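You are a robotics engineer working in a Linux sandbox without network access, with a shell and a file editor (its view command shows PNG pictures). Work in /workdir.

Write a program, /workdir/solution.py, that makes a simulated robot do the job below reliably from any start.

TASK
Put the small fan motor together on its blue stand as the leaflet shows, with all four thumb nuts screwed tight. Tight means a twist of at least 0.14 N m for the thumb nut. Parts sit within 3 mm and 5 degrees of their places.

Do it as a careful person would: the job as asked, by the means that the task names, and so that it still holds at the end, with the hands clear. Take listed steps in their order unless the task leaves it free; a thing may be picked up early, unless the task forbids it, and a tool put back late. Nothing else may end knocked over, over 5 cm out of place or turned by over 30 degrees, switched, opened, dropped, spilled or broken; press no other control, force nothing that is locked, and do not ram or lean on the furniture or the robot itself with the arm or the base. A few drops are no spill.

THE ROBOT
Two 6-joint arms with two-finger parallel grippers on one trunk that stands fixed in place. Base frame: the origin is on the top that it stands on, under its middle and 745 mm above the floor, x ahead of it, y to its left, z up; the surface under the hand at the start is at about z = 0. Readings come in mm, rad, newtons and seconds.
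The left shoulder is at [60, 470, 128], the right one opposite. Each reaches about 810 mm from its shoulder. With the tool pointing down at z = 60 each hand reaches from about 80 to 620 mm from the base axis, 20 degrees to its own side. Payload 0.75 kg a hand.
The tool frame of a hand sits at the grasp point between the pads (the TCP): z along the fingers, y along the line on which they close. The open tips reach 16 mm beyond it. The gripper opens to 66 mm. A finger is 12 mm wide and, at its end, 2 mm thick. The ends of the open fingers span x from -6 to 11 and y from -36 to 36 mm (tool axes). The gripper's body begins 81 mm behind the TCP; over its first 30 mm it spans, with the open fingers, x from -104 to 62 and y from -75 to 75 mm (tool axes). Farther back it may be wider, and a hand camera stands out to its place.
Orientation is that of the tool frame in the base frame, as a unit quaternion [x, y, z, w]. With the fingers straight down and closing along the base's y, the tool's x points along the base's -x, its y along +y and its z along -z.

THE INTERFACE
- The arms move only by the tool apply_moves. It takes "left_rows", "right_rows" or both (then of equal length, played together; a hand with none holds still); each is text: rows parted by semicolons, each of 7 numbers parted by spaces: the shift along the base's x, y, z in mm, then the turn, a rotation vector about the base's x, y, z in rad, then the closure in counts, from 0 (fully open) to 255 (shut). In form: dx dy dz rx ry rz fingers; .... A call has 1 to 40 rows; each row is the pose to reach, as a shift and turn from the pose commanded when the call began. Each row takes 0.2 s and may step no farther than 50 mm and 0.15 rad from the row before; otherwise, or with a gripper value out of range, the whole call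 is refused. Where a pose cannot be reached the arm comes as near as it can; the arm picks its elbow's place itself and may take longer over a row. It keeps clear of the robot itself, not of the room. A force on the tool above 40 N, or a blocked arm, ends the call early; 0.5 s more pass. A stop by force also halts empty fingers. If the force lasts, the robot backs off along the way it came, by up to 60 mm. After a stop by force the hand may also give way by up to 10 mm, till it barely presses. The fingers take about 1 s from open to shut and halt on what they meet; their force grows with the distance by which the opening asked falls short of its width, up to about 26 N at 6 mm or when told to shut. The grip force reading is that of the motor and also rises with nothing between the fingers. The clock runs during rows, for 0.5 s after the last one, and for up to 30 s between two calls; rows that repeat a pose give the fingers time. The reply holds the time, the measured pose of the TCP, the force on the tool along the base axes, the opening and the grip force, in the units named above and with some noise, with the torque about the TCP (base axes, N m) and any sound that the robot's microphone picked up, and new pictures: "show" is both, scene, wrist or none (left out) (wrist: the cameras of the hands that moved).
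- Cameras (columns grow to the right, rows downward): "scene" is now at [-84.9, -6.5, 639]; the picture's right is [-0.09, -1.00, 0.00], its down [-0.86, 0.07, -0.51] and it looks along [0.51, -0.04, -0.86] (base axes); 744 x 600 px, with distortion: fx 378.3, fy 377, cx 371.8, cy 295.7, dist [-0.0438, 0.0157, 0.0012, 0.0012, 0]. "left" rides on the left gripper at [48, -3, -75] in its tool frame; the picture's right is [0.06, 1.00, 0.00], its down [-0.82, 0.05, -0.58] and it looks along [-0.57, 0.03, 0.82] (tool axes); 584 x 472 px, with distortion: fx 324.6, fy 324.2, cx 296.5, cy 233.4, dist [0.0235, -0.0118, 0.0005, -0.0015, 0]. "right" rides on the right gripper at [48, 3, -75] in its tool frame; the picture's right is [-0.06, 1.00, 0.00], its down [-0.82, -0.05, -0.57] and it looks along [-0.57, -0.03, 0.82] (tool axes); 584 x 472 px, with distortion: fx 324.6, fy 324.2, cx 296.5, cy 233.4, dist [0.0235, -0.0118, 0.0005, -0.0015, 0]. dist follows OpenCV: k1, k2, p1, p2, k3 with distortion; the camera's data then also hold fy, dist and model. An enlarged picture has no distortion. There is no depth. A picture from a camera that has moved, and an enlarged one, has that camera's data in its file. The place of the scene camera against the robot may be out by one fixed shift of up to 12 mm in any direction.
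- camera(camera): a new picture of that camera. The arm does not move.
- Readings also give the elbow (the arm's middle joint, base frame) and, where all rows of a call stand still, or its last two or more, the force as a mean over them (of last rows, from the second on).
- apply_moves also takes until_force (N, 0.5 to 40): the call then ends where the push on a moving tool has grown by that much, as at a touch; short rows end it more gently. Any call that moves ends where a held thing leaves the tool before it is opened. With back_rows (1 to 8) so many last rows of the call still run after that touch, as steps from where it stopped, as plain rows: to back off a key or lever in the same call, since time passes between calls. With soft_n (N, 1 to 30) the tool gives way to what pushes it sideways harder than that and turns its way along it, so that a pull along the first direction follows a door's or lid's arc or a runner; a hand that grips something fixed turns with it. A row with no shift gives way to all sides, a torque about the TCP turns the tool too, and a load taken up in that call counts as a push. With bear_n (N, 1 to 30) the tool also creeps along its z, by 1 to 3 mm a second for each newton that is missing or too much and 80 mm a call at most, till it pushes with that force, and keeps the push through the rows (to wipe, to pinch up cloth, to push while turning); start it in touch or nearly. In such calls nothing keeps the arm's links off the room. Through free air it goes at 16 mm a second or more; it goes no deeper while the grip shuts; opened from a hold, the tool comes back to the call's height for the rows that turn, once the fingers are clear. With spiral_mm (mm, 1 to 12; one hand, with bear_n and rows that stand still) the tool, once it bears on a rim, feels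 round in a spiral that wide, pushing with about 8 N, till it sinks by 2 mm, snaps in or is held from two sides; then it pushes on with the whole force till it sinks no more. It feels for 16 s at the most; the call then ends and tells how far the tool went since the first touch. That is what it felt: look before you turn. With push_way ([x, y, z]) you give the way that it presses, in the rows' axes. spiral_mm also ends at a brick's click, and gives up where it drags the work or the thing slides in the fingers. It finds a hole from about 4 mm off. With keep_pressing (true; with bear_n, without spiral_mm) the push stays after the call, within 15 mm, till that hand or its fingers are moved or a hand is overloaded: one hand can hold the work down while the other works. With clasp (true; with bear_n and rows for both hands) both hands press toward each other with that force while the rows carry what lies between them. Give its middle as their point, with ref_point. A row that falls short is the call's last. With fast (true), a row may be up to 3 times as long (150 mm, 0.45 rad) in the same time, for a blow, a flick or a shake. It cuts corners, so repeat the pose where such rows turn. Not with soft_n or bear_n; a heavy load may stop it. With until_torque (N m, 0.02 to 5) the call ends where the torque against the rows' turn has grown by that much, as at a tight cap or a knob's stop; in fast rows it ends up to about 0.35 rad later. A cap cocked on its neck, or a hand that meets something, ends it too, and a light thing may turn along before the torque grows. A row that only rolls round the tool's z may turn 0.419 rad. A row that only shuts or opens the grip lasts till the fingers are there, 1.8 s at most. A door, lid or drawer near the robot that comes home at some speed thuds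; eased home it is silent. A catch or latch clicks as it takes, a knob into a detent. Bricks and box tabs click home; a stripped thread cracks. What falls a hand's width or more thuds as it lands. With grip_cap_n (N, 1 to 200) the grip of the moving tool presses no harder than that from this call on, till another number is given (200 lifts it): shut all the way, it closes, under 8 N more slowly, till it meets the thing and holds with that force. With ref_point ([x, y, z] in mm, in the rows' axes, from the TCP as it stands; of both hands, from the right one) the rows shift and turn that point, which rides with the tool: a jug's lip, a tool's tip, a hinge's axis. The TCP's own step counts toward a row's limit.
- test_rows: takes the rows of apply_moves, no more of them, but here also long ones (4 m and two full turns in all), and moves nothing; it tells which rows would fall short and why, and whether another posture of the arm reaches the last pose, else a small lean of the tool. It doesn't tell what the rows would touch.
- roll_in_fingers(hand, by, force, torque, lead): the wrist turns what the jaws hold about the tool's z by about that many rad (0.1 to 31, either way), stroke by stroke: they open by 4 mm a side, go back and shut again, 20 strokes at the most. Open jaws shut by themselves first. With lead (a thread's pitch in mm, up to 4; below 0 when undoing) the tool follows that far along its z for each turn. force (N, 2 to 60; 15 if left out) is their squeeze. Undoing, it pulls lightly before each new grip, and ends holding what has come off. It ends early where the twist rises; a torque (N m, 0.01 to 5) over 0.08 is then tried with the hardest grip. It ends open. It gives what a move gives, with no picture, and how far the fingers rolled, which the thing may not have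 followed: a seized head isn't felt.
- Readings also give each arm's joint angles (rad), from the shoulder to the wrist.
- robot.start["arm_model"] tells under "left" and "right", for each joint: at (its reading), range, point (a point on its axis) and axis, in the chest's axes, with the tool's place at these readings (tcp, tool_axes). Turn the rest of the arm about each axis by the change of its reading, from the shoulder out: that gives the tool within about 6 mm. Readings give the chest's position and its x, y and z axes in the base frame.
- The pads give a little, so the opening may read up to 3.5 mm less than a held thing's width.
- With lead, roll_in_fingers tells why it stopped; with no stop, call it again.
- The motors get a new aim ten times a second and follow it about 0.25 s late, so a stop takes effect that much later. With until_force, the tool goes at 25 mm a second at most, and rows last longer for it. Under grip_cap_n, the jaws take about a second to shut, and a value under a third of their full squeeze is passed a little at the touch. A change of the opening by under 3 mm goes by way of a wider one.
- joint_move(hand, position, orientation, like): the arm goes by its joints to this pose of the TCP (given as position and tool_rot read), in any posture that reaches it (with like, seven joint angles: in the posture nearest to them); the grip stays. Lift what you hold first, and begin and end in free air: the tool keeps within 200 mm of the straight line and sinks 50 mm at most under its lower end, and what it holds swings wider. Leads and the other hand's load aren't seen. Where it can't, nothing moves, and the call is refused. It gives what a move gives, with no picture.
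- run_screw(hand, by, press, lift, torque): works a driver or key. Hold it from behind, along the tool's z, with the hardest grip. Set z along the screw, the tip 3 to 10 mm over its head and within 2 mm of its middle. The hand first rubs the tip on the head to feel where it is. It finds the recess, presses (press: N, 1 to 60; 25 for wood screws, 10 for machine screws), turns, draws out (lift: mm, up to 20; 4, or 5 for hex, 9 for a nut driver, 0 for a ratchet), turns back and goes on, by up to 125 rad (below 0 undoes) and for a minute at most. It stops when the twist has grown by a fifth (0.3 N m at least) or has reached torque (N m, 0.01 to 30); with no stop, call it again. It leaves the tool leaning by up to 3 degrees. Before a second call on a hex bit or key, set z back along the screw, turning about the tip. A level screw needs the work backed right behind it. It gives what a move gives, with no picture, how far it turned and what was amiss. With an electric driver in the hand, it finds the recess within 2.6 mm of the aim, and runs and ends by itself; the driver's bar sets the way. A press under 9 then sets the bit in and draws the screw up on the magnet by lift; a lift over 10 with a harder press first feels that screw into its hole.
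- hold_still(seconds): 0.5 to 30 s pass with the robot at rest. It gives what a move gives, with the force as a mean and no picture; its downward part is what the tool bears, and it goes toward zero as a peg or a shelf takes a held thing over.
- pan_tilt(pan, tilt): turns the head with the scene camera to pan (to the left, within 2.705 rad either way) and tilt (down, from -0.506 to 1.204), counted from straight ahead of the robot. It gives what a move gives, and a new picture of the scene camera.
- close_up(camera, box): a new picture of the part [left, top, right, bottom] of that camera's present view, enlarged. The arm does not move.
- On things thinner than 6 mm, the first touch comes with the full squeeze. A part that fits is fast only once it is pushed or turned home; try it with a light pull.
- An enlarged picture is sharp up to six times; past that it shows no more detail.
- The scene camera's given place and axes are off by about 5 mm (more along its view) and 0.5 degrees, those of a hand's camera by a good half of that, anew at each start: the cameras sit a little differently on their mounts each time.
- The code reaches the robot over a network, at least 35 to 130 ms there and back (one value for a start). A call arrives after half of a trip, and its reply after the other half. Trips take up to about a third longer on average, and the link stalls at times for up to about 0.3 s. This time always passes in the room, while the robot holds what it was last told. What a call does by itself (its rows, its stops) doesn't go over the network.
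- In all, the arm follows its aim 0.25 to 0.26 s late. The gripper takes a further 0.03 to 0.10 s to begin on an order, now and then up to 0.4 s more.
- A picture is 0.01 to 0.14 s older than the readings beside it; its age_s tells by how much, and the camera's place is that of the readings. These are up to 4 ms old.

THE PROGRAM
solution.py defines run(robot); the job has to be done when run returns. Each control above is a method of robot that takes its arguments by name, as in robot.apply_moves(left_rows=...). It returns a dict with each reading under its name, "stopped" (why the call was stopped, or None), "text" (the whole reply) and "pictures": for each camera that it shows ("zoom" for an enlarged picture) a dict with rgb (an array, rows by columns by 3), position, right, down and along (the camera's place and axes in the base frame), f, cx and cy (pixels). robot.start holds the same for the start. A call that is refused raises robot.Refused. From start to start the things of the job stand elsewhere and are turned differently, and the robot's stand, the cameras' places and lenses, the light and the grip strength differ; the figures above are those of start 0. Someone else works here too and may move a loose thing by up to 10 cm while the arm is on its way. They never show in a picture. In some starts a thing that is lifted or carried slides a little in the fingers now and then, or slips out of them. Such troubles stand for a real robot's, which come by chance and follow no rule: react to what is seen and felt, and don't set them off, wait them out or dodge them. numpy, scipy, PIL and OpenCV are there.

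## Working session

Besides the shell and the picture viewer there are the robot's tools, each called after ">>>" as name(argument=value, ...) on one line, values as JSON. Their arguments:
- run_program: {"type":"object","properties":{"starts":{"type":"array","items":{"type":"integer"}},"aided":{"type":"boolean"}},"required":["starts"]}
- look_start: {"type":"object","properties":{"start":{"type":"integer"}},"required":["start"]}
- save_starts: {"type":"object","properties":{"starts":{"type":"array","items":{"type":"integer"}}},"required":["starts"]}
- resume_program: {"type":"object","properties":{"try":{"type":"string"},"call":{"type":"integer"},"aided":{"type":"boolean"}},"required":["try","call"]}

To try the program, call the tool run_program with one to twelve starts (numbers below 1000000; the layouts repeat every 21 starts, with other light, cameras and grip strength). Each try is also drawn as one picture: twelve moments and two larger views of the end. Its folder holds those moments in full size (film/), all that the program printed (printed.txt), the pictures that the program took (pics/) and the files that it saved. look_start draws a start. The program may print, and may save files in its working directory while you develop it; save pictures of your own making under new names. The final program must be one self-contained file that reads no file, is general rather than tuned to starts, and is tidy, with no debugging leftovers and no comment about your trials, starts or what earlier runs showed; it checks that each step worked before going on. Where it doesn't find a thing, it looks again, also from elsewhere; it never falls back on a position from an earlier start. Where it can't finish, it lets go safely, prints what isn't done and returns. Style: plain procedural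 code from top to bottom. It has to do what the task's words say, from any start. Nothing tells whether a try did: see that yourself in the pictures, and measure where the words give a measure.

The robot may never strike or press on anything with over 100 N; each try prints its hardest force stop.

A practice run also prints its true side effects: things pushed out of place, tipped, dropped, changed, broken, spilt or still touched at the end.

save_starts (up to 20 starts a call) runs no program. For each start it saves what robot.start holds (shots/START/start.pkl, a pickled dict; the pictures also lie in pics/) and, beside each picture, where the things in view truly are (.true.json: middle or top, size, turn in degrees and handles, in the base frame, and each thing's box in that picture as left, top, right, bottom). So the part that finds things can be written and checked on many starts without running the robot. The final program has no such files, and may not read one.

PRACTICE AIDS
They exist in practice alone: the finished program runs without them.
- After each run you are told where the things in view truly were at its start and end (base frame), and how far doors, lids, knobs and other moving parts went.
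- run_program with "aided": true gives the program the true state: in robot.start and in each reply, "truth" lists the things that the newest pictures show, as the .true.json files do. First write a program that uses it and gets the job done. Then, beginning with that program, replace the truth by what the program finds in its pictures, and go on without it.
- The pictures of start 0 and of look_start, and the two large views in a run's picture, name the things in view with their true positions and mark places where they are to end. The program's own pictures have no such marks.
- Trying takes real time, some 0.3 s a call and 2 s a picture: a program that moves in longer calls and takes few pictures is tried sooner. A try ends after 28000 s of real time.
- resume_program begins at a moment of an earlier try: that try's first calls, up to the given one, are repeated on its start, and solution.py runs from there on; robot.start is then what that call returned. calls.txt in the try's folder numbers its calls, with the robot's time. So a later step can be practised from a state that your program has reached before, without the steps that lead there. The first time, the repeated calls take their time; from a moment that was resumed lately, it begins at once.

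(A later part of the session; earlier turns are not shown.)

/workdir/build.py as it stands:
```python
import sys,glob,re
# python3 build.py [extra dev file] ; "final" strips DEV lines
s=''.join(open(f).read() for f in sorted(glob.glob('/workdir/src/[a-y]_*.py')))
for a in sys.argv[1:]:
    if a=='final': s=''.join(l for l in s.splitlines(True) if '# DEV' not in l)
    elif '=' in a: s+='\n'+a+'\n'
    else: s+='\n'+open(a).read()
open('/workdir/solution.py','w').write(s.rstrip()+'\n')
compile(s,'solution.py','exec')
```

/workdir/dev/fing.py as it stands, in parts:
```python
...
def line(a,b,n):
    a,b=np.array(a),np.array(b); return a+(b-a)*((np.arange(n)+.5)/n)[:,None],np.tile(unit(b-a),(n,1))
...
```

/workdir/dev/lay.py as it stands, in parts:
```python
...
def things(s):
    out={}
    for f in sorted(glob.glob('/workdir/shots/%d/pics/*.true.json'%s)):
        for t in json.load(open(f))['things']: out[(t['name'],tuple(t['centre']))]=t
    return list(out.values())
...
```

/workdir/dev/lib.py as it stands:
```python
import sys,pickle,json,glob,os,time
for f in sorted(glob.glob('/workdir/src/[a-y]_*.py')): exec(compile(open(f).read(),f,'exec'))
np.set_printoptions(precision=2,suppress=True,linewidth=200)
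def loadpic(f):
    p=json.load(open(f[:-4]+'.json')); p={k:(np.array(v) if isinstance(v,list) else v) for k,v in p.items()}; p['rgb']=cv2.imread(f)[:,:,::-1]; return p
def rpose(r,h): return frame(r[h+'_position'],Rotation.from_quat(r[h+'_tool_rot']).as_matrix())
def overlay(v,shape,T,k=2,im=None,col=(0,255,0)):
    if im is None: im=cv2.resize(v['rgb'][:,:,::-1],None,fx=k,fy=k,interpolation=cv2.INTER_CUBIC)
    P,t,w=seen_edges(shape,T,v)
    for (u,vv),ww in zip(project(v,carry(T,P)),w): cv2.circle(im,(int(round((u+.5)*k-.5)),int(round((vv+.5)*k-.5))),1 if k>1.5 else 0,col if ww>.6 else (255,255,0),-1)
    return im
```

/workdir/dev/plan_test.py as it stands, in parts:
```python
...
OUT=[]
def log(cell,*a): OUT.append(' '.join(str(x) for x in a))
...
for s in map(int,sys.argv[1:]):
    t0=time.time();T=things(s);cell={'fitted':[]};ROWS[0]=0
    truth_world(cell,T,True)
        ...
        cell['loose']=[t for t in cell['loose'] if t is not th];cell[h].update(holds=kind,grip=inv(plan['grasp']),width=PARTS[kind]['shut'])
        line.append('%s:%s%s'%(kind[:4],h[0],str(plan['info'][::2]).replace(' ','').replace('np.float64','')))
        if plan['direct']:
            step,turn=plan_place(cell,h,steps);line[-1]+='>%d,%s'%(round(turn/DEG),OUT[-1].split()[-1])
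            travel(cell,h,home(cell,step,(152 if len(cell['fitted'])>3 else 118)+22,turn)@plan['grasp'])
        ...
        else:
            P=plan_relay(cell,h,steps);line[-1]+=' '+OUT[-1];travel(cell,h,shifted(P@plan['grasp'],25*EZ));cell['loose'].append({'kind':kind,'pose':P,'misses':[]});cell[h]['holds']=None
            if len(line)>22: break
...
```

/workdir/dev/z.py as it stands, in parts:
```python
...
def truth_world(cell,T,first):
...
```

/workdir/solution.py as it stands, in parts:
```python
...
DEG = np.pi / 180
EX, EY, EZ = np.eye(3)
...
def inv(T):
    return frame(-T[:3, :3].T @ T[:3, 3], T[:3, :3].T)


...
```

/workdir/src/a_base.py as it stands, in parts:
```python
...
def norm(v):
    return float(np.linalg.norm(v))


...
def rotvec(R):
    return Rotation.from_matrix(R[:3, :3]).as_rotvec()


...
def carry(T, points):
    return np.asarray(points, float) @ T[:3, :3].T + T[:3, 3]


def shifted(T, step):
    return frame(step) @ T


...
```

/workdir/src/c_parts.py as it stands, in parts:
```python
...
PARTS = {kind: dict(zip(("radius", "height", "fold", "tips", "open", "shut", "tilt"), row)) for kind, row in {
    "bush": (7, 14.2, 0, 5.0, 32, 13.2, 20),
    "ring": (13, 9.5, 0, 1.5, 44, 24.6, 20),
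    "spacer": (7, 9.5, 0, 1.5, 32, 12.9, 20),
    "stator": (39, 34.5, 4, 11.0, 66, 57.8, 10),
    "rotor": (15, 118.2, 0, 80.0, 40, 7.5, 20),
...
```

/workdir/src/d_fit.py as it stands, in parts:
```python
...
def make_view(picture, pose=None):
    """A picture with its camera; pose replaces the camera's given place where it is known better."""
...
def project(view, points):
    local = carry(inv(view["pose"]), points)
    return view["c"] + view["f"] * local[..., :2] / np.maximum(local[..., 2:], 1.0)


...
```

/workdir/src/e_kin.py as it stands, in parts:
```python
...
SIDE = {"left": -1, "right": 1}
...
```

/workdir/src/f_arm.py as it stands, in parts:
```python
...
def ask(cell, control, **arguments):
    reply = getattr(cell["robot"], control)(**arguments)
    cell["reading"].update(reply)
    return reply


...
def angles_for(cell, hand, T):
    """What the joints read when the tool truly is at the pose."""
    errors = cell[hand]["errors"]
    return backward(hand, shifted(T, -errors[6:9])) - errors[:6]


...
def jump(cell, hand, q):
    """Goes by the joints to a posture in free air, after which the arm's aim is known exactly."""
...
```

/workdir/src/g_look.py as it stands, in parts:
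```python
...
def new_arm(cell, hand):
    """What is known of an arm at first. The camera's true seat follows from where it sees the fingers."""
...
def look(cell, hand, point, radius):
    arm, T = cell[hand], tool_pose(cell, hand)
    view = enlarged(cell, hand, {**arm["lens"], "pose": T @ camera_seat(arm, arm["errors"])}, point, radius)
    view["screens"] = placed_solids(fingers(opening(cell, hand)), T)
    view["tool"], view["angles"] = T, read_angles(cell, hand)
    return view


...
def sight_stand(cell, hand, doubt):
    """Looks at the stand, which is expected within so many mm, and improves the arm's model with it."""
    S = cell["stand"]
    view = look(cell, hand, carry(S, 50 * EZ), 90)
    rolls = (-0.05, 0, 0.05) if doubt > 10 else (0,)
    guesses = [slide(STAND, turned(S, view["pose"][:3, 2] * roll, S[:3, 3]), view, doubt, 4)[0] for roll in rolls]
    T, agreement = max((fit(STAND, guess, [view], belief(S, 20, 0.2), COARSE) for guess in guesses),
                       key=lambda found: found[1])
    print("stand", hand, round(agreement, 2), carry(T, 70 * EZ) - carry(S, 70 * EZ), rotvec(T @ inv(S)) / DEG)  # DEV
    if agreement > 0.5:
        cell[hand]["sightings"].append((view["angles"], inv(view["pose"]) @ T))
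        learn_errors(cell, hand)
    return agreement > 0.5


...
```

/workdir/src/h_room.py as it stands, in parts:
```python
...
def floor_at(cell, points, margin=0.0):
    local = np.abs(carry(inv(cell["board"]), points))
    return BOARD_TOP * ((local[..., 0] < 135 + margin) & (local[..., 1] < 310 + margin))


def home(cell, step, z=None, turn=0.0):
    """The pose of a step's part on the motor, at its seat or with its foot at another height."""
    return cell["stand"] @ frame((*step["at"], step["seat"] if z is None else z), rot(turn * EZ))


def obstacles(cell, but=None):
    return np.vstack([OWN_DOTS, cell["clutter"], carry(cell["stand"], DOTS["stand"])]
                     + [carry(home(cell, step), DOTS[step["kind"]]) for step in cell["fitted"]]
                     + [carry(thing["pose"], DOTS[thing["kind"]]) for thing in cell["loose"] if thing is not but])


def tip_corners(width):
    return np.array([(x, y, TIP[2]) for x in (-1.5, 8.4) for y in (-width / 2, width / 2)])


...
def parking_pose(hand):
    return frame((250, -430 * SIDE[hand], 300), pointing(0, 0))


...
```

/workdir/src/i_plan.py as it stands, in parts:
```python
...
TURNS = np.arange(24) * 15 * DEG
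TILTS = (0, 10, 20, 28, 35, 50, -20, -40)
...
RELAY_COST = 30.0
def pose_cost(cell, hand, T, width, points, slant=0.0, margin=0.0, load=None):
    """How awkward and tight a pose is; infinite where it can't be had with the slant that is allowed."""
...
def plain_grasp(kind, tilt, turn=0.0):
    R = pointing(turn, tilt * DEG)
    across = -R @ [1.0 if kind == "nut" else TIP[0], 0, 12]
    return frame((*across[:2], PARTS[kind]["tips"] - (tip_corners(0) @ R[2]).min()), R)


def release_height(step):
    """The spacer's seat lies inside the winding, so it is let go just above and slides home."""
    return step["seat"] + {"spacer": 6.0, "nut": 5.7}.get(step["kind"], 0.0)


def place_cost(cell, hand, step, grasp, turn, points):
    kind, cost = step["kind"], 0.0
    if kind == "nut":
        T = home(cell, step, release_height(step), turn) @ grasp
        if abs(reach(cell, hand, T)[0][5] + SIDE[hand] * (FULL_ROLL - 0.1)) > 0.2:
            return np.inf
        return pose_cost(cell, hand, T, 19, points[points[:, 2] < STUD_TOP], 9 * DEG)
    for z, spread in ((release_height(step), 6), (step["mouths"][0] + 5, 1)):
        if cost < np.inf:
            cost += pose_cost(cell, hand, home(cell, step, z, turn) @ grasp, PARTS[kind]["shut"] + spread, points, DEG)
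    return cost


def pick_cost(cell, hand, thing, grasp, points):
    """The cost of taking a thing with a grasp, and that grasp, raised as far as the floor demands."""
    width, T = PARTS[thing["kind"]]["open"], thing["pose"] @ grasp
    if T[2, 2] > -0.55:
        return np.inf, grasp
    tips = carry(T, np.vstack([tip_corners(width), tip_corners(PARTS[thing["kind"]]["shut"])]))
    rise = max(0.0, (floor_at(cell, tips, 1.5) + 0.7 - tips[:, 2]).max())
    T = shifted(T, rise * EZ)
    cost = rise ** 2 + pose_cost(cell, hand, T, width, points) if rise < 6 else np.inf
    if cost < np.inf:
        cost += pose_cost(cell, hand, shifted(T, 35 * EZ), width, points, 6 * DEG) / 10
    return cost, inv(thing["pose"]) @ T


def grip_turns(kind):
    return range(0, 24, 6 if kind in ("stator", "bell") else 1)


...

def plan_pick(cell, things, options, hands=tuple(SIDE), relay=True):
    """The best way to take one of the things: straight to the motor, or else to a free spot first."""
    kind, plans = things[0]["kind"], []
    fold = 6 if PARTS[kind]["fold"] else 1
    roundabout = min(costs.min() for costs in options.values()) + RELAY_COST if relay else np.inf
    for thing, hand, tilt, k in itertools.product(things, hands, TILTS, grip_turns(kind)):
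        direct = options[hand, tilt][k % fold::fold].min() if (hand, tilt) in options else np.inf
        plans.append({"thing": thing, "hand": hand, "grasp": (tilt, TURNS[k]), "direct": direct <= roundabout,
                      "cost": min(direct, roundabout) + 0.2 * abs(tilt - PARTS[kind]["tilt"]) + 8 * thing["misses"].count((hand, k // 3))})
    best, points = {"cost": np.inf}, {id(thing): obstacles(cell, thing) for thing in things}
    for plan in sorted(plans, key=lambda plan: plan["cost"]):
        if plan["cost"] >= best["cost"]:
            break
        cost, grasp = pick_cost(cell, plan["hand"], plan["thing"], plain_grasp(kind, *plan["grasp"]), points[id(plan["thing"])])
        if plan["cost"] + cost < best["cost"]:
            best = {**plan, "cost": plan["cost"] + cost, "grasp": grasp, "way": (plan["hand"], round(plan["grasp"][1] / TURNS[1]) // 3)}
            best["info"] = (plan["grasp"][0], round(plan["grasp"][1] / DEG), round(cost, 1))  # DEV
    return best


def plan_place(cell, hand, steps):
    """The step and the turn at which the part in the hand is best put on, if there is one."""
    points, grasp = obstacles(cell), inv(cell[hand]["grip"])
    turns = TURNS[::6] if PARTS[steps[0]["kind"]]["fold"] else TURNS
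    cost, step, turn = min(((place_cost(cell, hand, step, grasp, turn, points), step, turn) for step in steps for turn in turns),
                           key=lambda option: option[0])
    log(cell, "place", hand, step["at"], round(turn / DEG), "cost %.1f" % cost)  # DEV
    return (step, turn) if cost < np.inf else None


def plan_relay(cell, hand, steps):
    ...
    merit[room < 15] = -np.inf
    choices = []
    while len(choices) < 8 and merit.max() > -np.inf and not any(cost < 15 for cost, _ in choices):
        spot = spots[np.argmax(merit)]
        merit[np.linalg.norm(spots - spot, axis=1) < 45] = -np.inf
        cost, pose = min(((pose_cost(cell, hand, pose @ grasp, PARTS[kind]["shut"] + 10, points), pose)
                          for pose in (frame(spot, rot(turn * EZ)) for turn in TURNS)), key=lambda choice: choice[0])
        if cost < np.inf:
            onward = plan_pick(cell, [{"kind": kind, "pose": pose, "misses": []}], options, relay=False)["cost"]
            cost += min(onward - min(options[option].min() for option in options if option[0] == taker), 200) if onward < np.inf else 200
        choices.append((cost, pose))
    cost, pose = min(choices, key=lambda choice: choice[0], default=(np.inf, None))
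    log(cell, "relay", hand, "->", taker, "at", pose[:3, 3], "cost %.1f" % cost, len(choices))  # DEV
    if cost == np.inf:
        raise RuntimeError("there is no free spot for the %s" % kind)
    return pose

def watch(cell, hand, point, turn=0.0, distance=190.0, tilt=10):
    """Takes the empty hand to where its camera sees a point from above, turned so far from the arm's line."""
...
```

View /workdir/view/m.png

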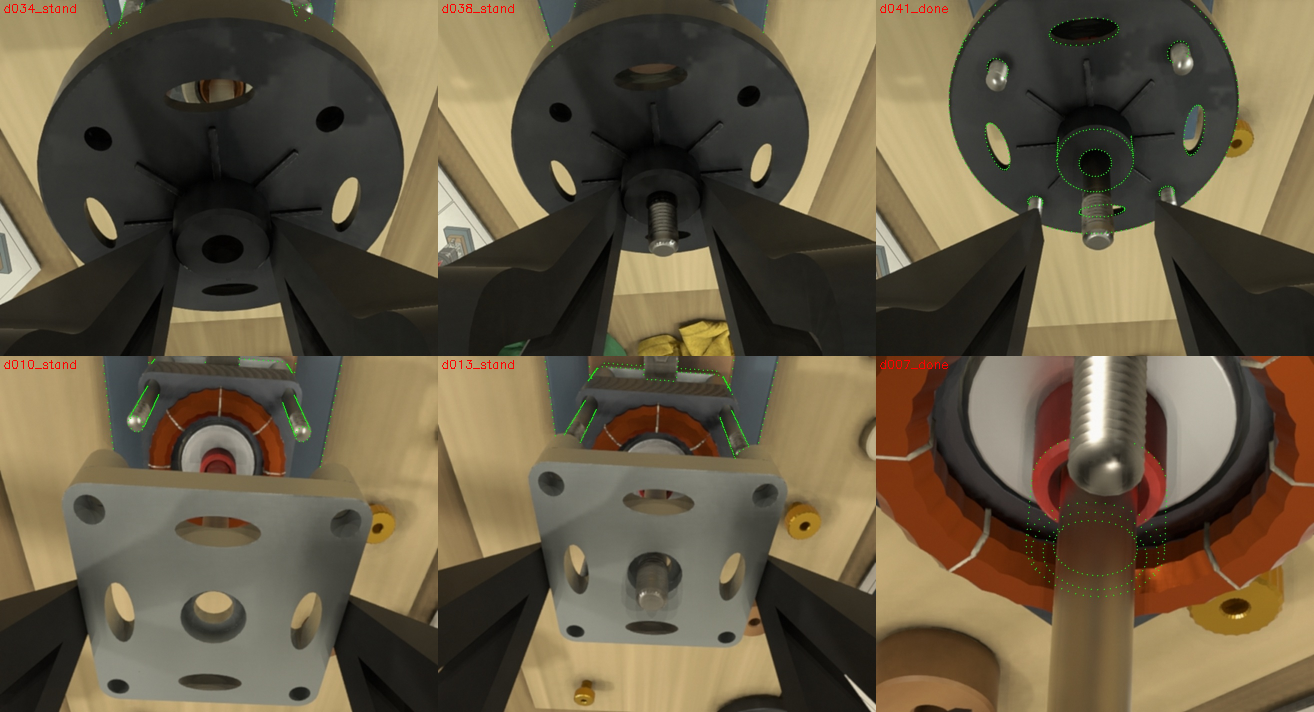

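```bash
cd /workdir && python3 - <<'E'
p='/workdir/src/i_plan.py';s=open(p).read()
s=s.replace('''    for z, spread in ((release_height(step), 6), (step["mouths"][0] + 5, 1)):
        if cost < np.inf:
            cost += pose_cost(cell, hand, home(cell, step, z, turn) @ grasp, PARTS[kind]["shut"] + spread, points, DEG)
    return cost
''','''    for z, spread in ((release_height(step) + 2, 6), (step["mouths"][0] + 5, 1)):
        T = home(cell, step, z, turn) @ grasp
        if cost < np.inf:
            above = points[points[:, 2] > carry(T, tip_corners(0))[:, 2].min()]
            cost += pose_cost(cell, hand, T, PARTS[kind]["shut"] + spread, above, DEG)
    return cost
''')
a=s.index('def pick_cost');b=s.index('def grip_turns')
s=s[:a]+'''def pick_cost(cell, hand, thing, grasp, width, points):
    """The cost of taking a thing with a grasp from an opening, and that grasp, raised as the floor demands."""
    part, T = PARTS[thing["kind"]], thing["pose"] @ grasp
    if T[2, 2] > -0.55:
        return np.inf, grasp
    tips = carry(T, np.vstack([tip_corners(width), tip_corners(part["shut"])]))
    rise = max(0.0, (floor_at(cell, tips, 1.5) + 0.7 - tips[:, 2]).max())
    T = shifted(T, rise * EZ)
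    cost = rise ** 2 + pose_cost(cell, hand, T, width, points) if rise < 6 else np.inf
    if cost < np.inf:
        cost += pose_cost(cell, hand, shifted(T, 35 * EZ), width, points, 6 * DEG) / 10
    return cost, inv(thing["pose"]) @ T


'''+s[b:]
a=s.index('def plan_pick');b=s.index('def plan_place')
s=s[:a]+'''def plan_pick(cell, things, options, relay=True):
    """The best way to take one of the things: straight to the motor, or else to a free spot first."""
    kind, plans = things[0]["kind"], []
    part, fold = PARTS[kind], 6 if PARTS[kind]["fold"] else 1
    roundabout = min(costs.min() for costs in options.values()) + RELAY_COST if relay else np.inf
    widths = {part["open"], min(part["open"], part["shut"] + 9)}
    for thing, hand, tilt, k, width in itertools.product(things, SIDE, TILTS, grip_turns(kind), widths):
        direct = options[hand, tilt][k % fold::fold].min() if (hand, tilt) in options else np.inf
        cost = min(direct, roundabout) + 0.2 * abs(tilt - part["tilt"]) + 6 * (width < part["open"]) + 2 * cell[hand]["parked"]
        plans.append({"thing": thing, "hand": hand, "tilt": tilt, "turn": TURNS[k], "width": width,
                      "direct": direct <= roundabout, "cost": cost})
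    best, points = {"cost": np.inf}, {id(thing): obstacles(cell, thing) for thing in things}
    for plan in sorted(plans, key=lambda plan: plan["cost"]):
        if plan["cost"] >= best["cost"]:
            break
        thing, grasp = plan["thing"], plain_grasp(kind, plan["tilt"], plan["turn"])
        cost, grasp = pick_cost(cell, plan["hand"], thing, grasp, plan["width"], points[id(thing)])
        T = thing["pose"] @ grasp
        cost += plan["cost"] + sum(12 for U in cell["failed grips"] if norm((T - U)[:3, 3]) < 12 and norm(rotvec(T @ inv(U))) < 0.3)
        if cost < best["cost"]:
            best = {**plan, "cost": cost, "grasp": grasp}
    return best


'''+s[b:]
s=s.replace('''{"kind": kind, "pose": pose, "misses": []}''','''{"kind": kind, "pose": pose}''')
open(p,'w').write(s)
p='/workdir/dev/plan_test.py';s=open(p).read()
s=s.replace("str(plan['info'][::2]).replace(' ','').replace('np.float64','')","'(%d,w%d,%.0f)'%(plan['tilt'],plan['width'],plan['cost'])").replace("cell={'fitted':[]}","cell={'fitted':[],'failed grips':[]}")
s=s.replace("line[-1]+='>%d,%s'%(round(turn/DEG),OUT[-1].split()[-1])","Y=(home(cell,step,0,turn)@plan['grasp'])[:,1];line[-1]+='>%d'%(round(np.arctan2(-Y[0],Y[1])/DEG))")
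s=s.replace("line[-1]+=' '+OUT[-1];","line[-1]+=' RELAY'+OUT[-1].split('cost')[1];")
open(p,'w').write(s)
p='/workdir/src/g_look.py';s=open(p).read()
s=s.replace('''print("stand", hand, round(agreement, 2),''','''log(cell, "stand", hand, round(agreement, 2),''')
open(p,'w').write(s)
E
cat > src/p_survey.py <<'E'
# ---------------------------------------------------------------- surveying the table

def scene_mosaic(cell):
    """One sharp view of the whole work area, put together from enlarged pictures of the scene camera."""
    lens, f = cell["scene"], 1700.0
    size = np.array(lens["rgb"].shape[1::-1])
    corners = project(lens, list(itertools.product((45, 660), (-440, 520), (0, 40))))
    low, high = corners.min(0).clip(1), np.minimum(corners.max(0), size - 1)
    tile = size * lens["f"] / f
    c = (lens["c"] - low) * f / lens["f"]
    rgb = np.zeros((*((high - low) * f / lens["f"]).astype(int)[::-1], 3), np.uint8)
    for corner in itertools.product(*[np.linspace(a, b - t, int((b - a) / t / 0.95) + 1) for a, b, t in zip(low, high, tile)]):
        picture = ask(cell, "close_up", camera="scene", box=np.r_[corner, corner + tile].tolist())["pictures"]["zoom"]
        k = f / picture["f"]
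        M = np.array([[k, 0, c[0] - k * picture["cx"]], [0, k, c[1] - k * picture["cy"]]])
        cv2.warpAffine(np.ascontiguousarray(picture["rgb"]), M, rgb.shape[1::-1], rgb, borderMode=cv2.BORDER_TRANSPARENT)
    return {"rgb": rgb, "f": f, "c": c, "pose": lens["pose"], "screens": []}


E
cat > src/y_run.py <<'E'
# ---------------------------------------------------------------- the job

def new_cell(robot):
    cell = {"robot": robot, "reading": dict(robot.start), "fitted": [], "loose": [], "failed grips": []}
    for hand in SIDE:
        cell[hand] = new_arm(cell, hand)
    for hand in SIDE:
        jump(cell, hand, angles_for(cell, hand, parking_pose(hand)))
        cell[hand]["parked"] = True
    cell["scene"] = make_view(ask(cell, "pan_tilt", pan=0.0, tilt=0.8)["pictures"]["scene"])
    return cell


def calibrate(cell, hand):
    for turn, distance, tilt in ((0, 260, 20), (-0.8, 210, 30), (0.8, 210, 30), (0, 190, 10)):
        watch(cell, hand, carry(cell["stand"], 50 * EZ), turn, distance, tilt)
        sight_stand(cell, hand, 30)


E
cat > dev/x2.py <<'E'
def run(robot):
    t0=time.time();cell=new_cell(robot);T=cell['reading']['truth'];truth_world(cell,T,True)
    M=scene_mosaic(cell);pickle.dump((M,T),open('mosaic.pkl','wb'));log(cell,'mosaic',time.time()-t0);V=[]
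    for h in SIDE:
        calibrate(cell,h)
        for th in cell['loose']:
            p=carry(th['pose'],PARTS.get(th['kind'],{'height':16})['height']/2*EZ)
            if (p[1]<0)==(h=='right'):
                try: watch(cell,h,p)
                except RuntimeError as e: log(cell,e);continue
                for r in (max(PARTS.get(th['kind'],{'radius':15})['radius'],p[2]-9)+22,300):
                    v=look(cell,h,p,r);v.pop('image');V.append((th,r,v,cell['reading']['truth']))
    pickle.dump(V,open('views.pkl','wb'));log(cell,'real',time.time()-t0,'cpu',time.process_time());print(' '*3000)
E
python3 build.py dev/z.py dev/x2.py
```

```text
(no output)
```

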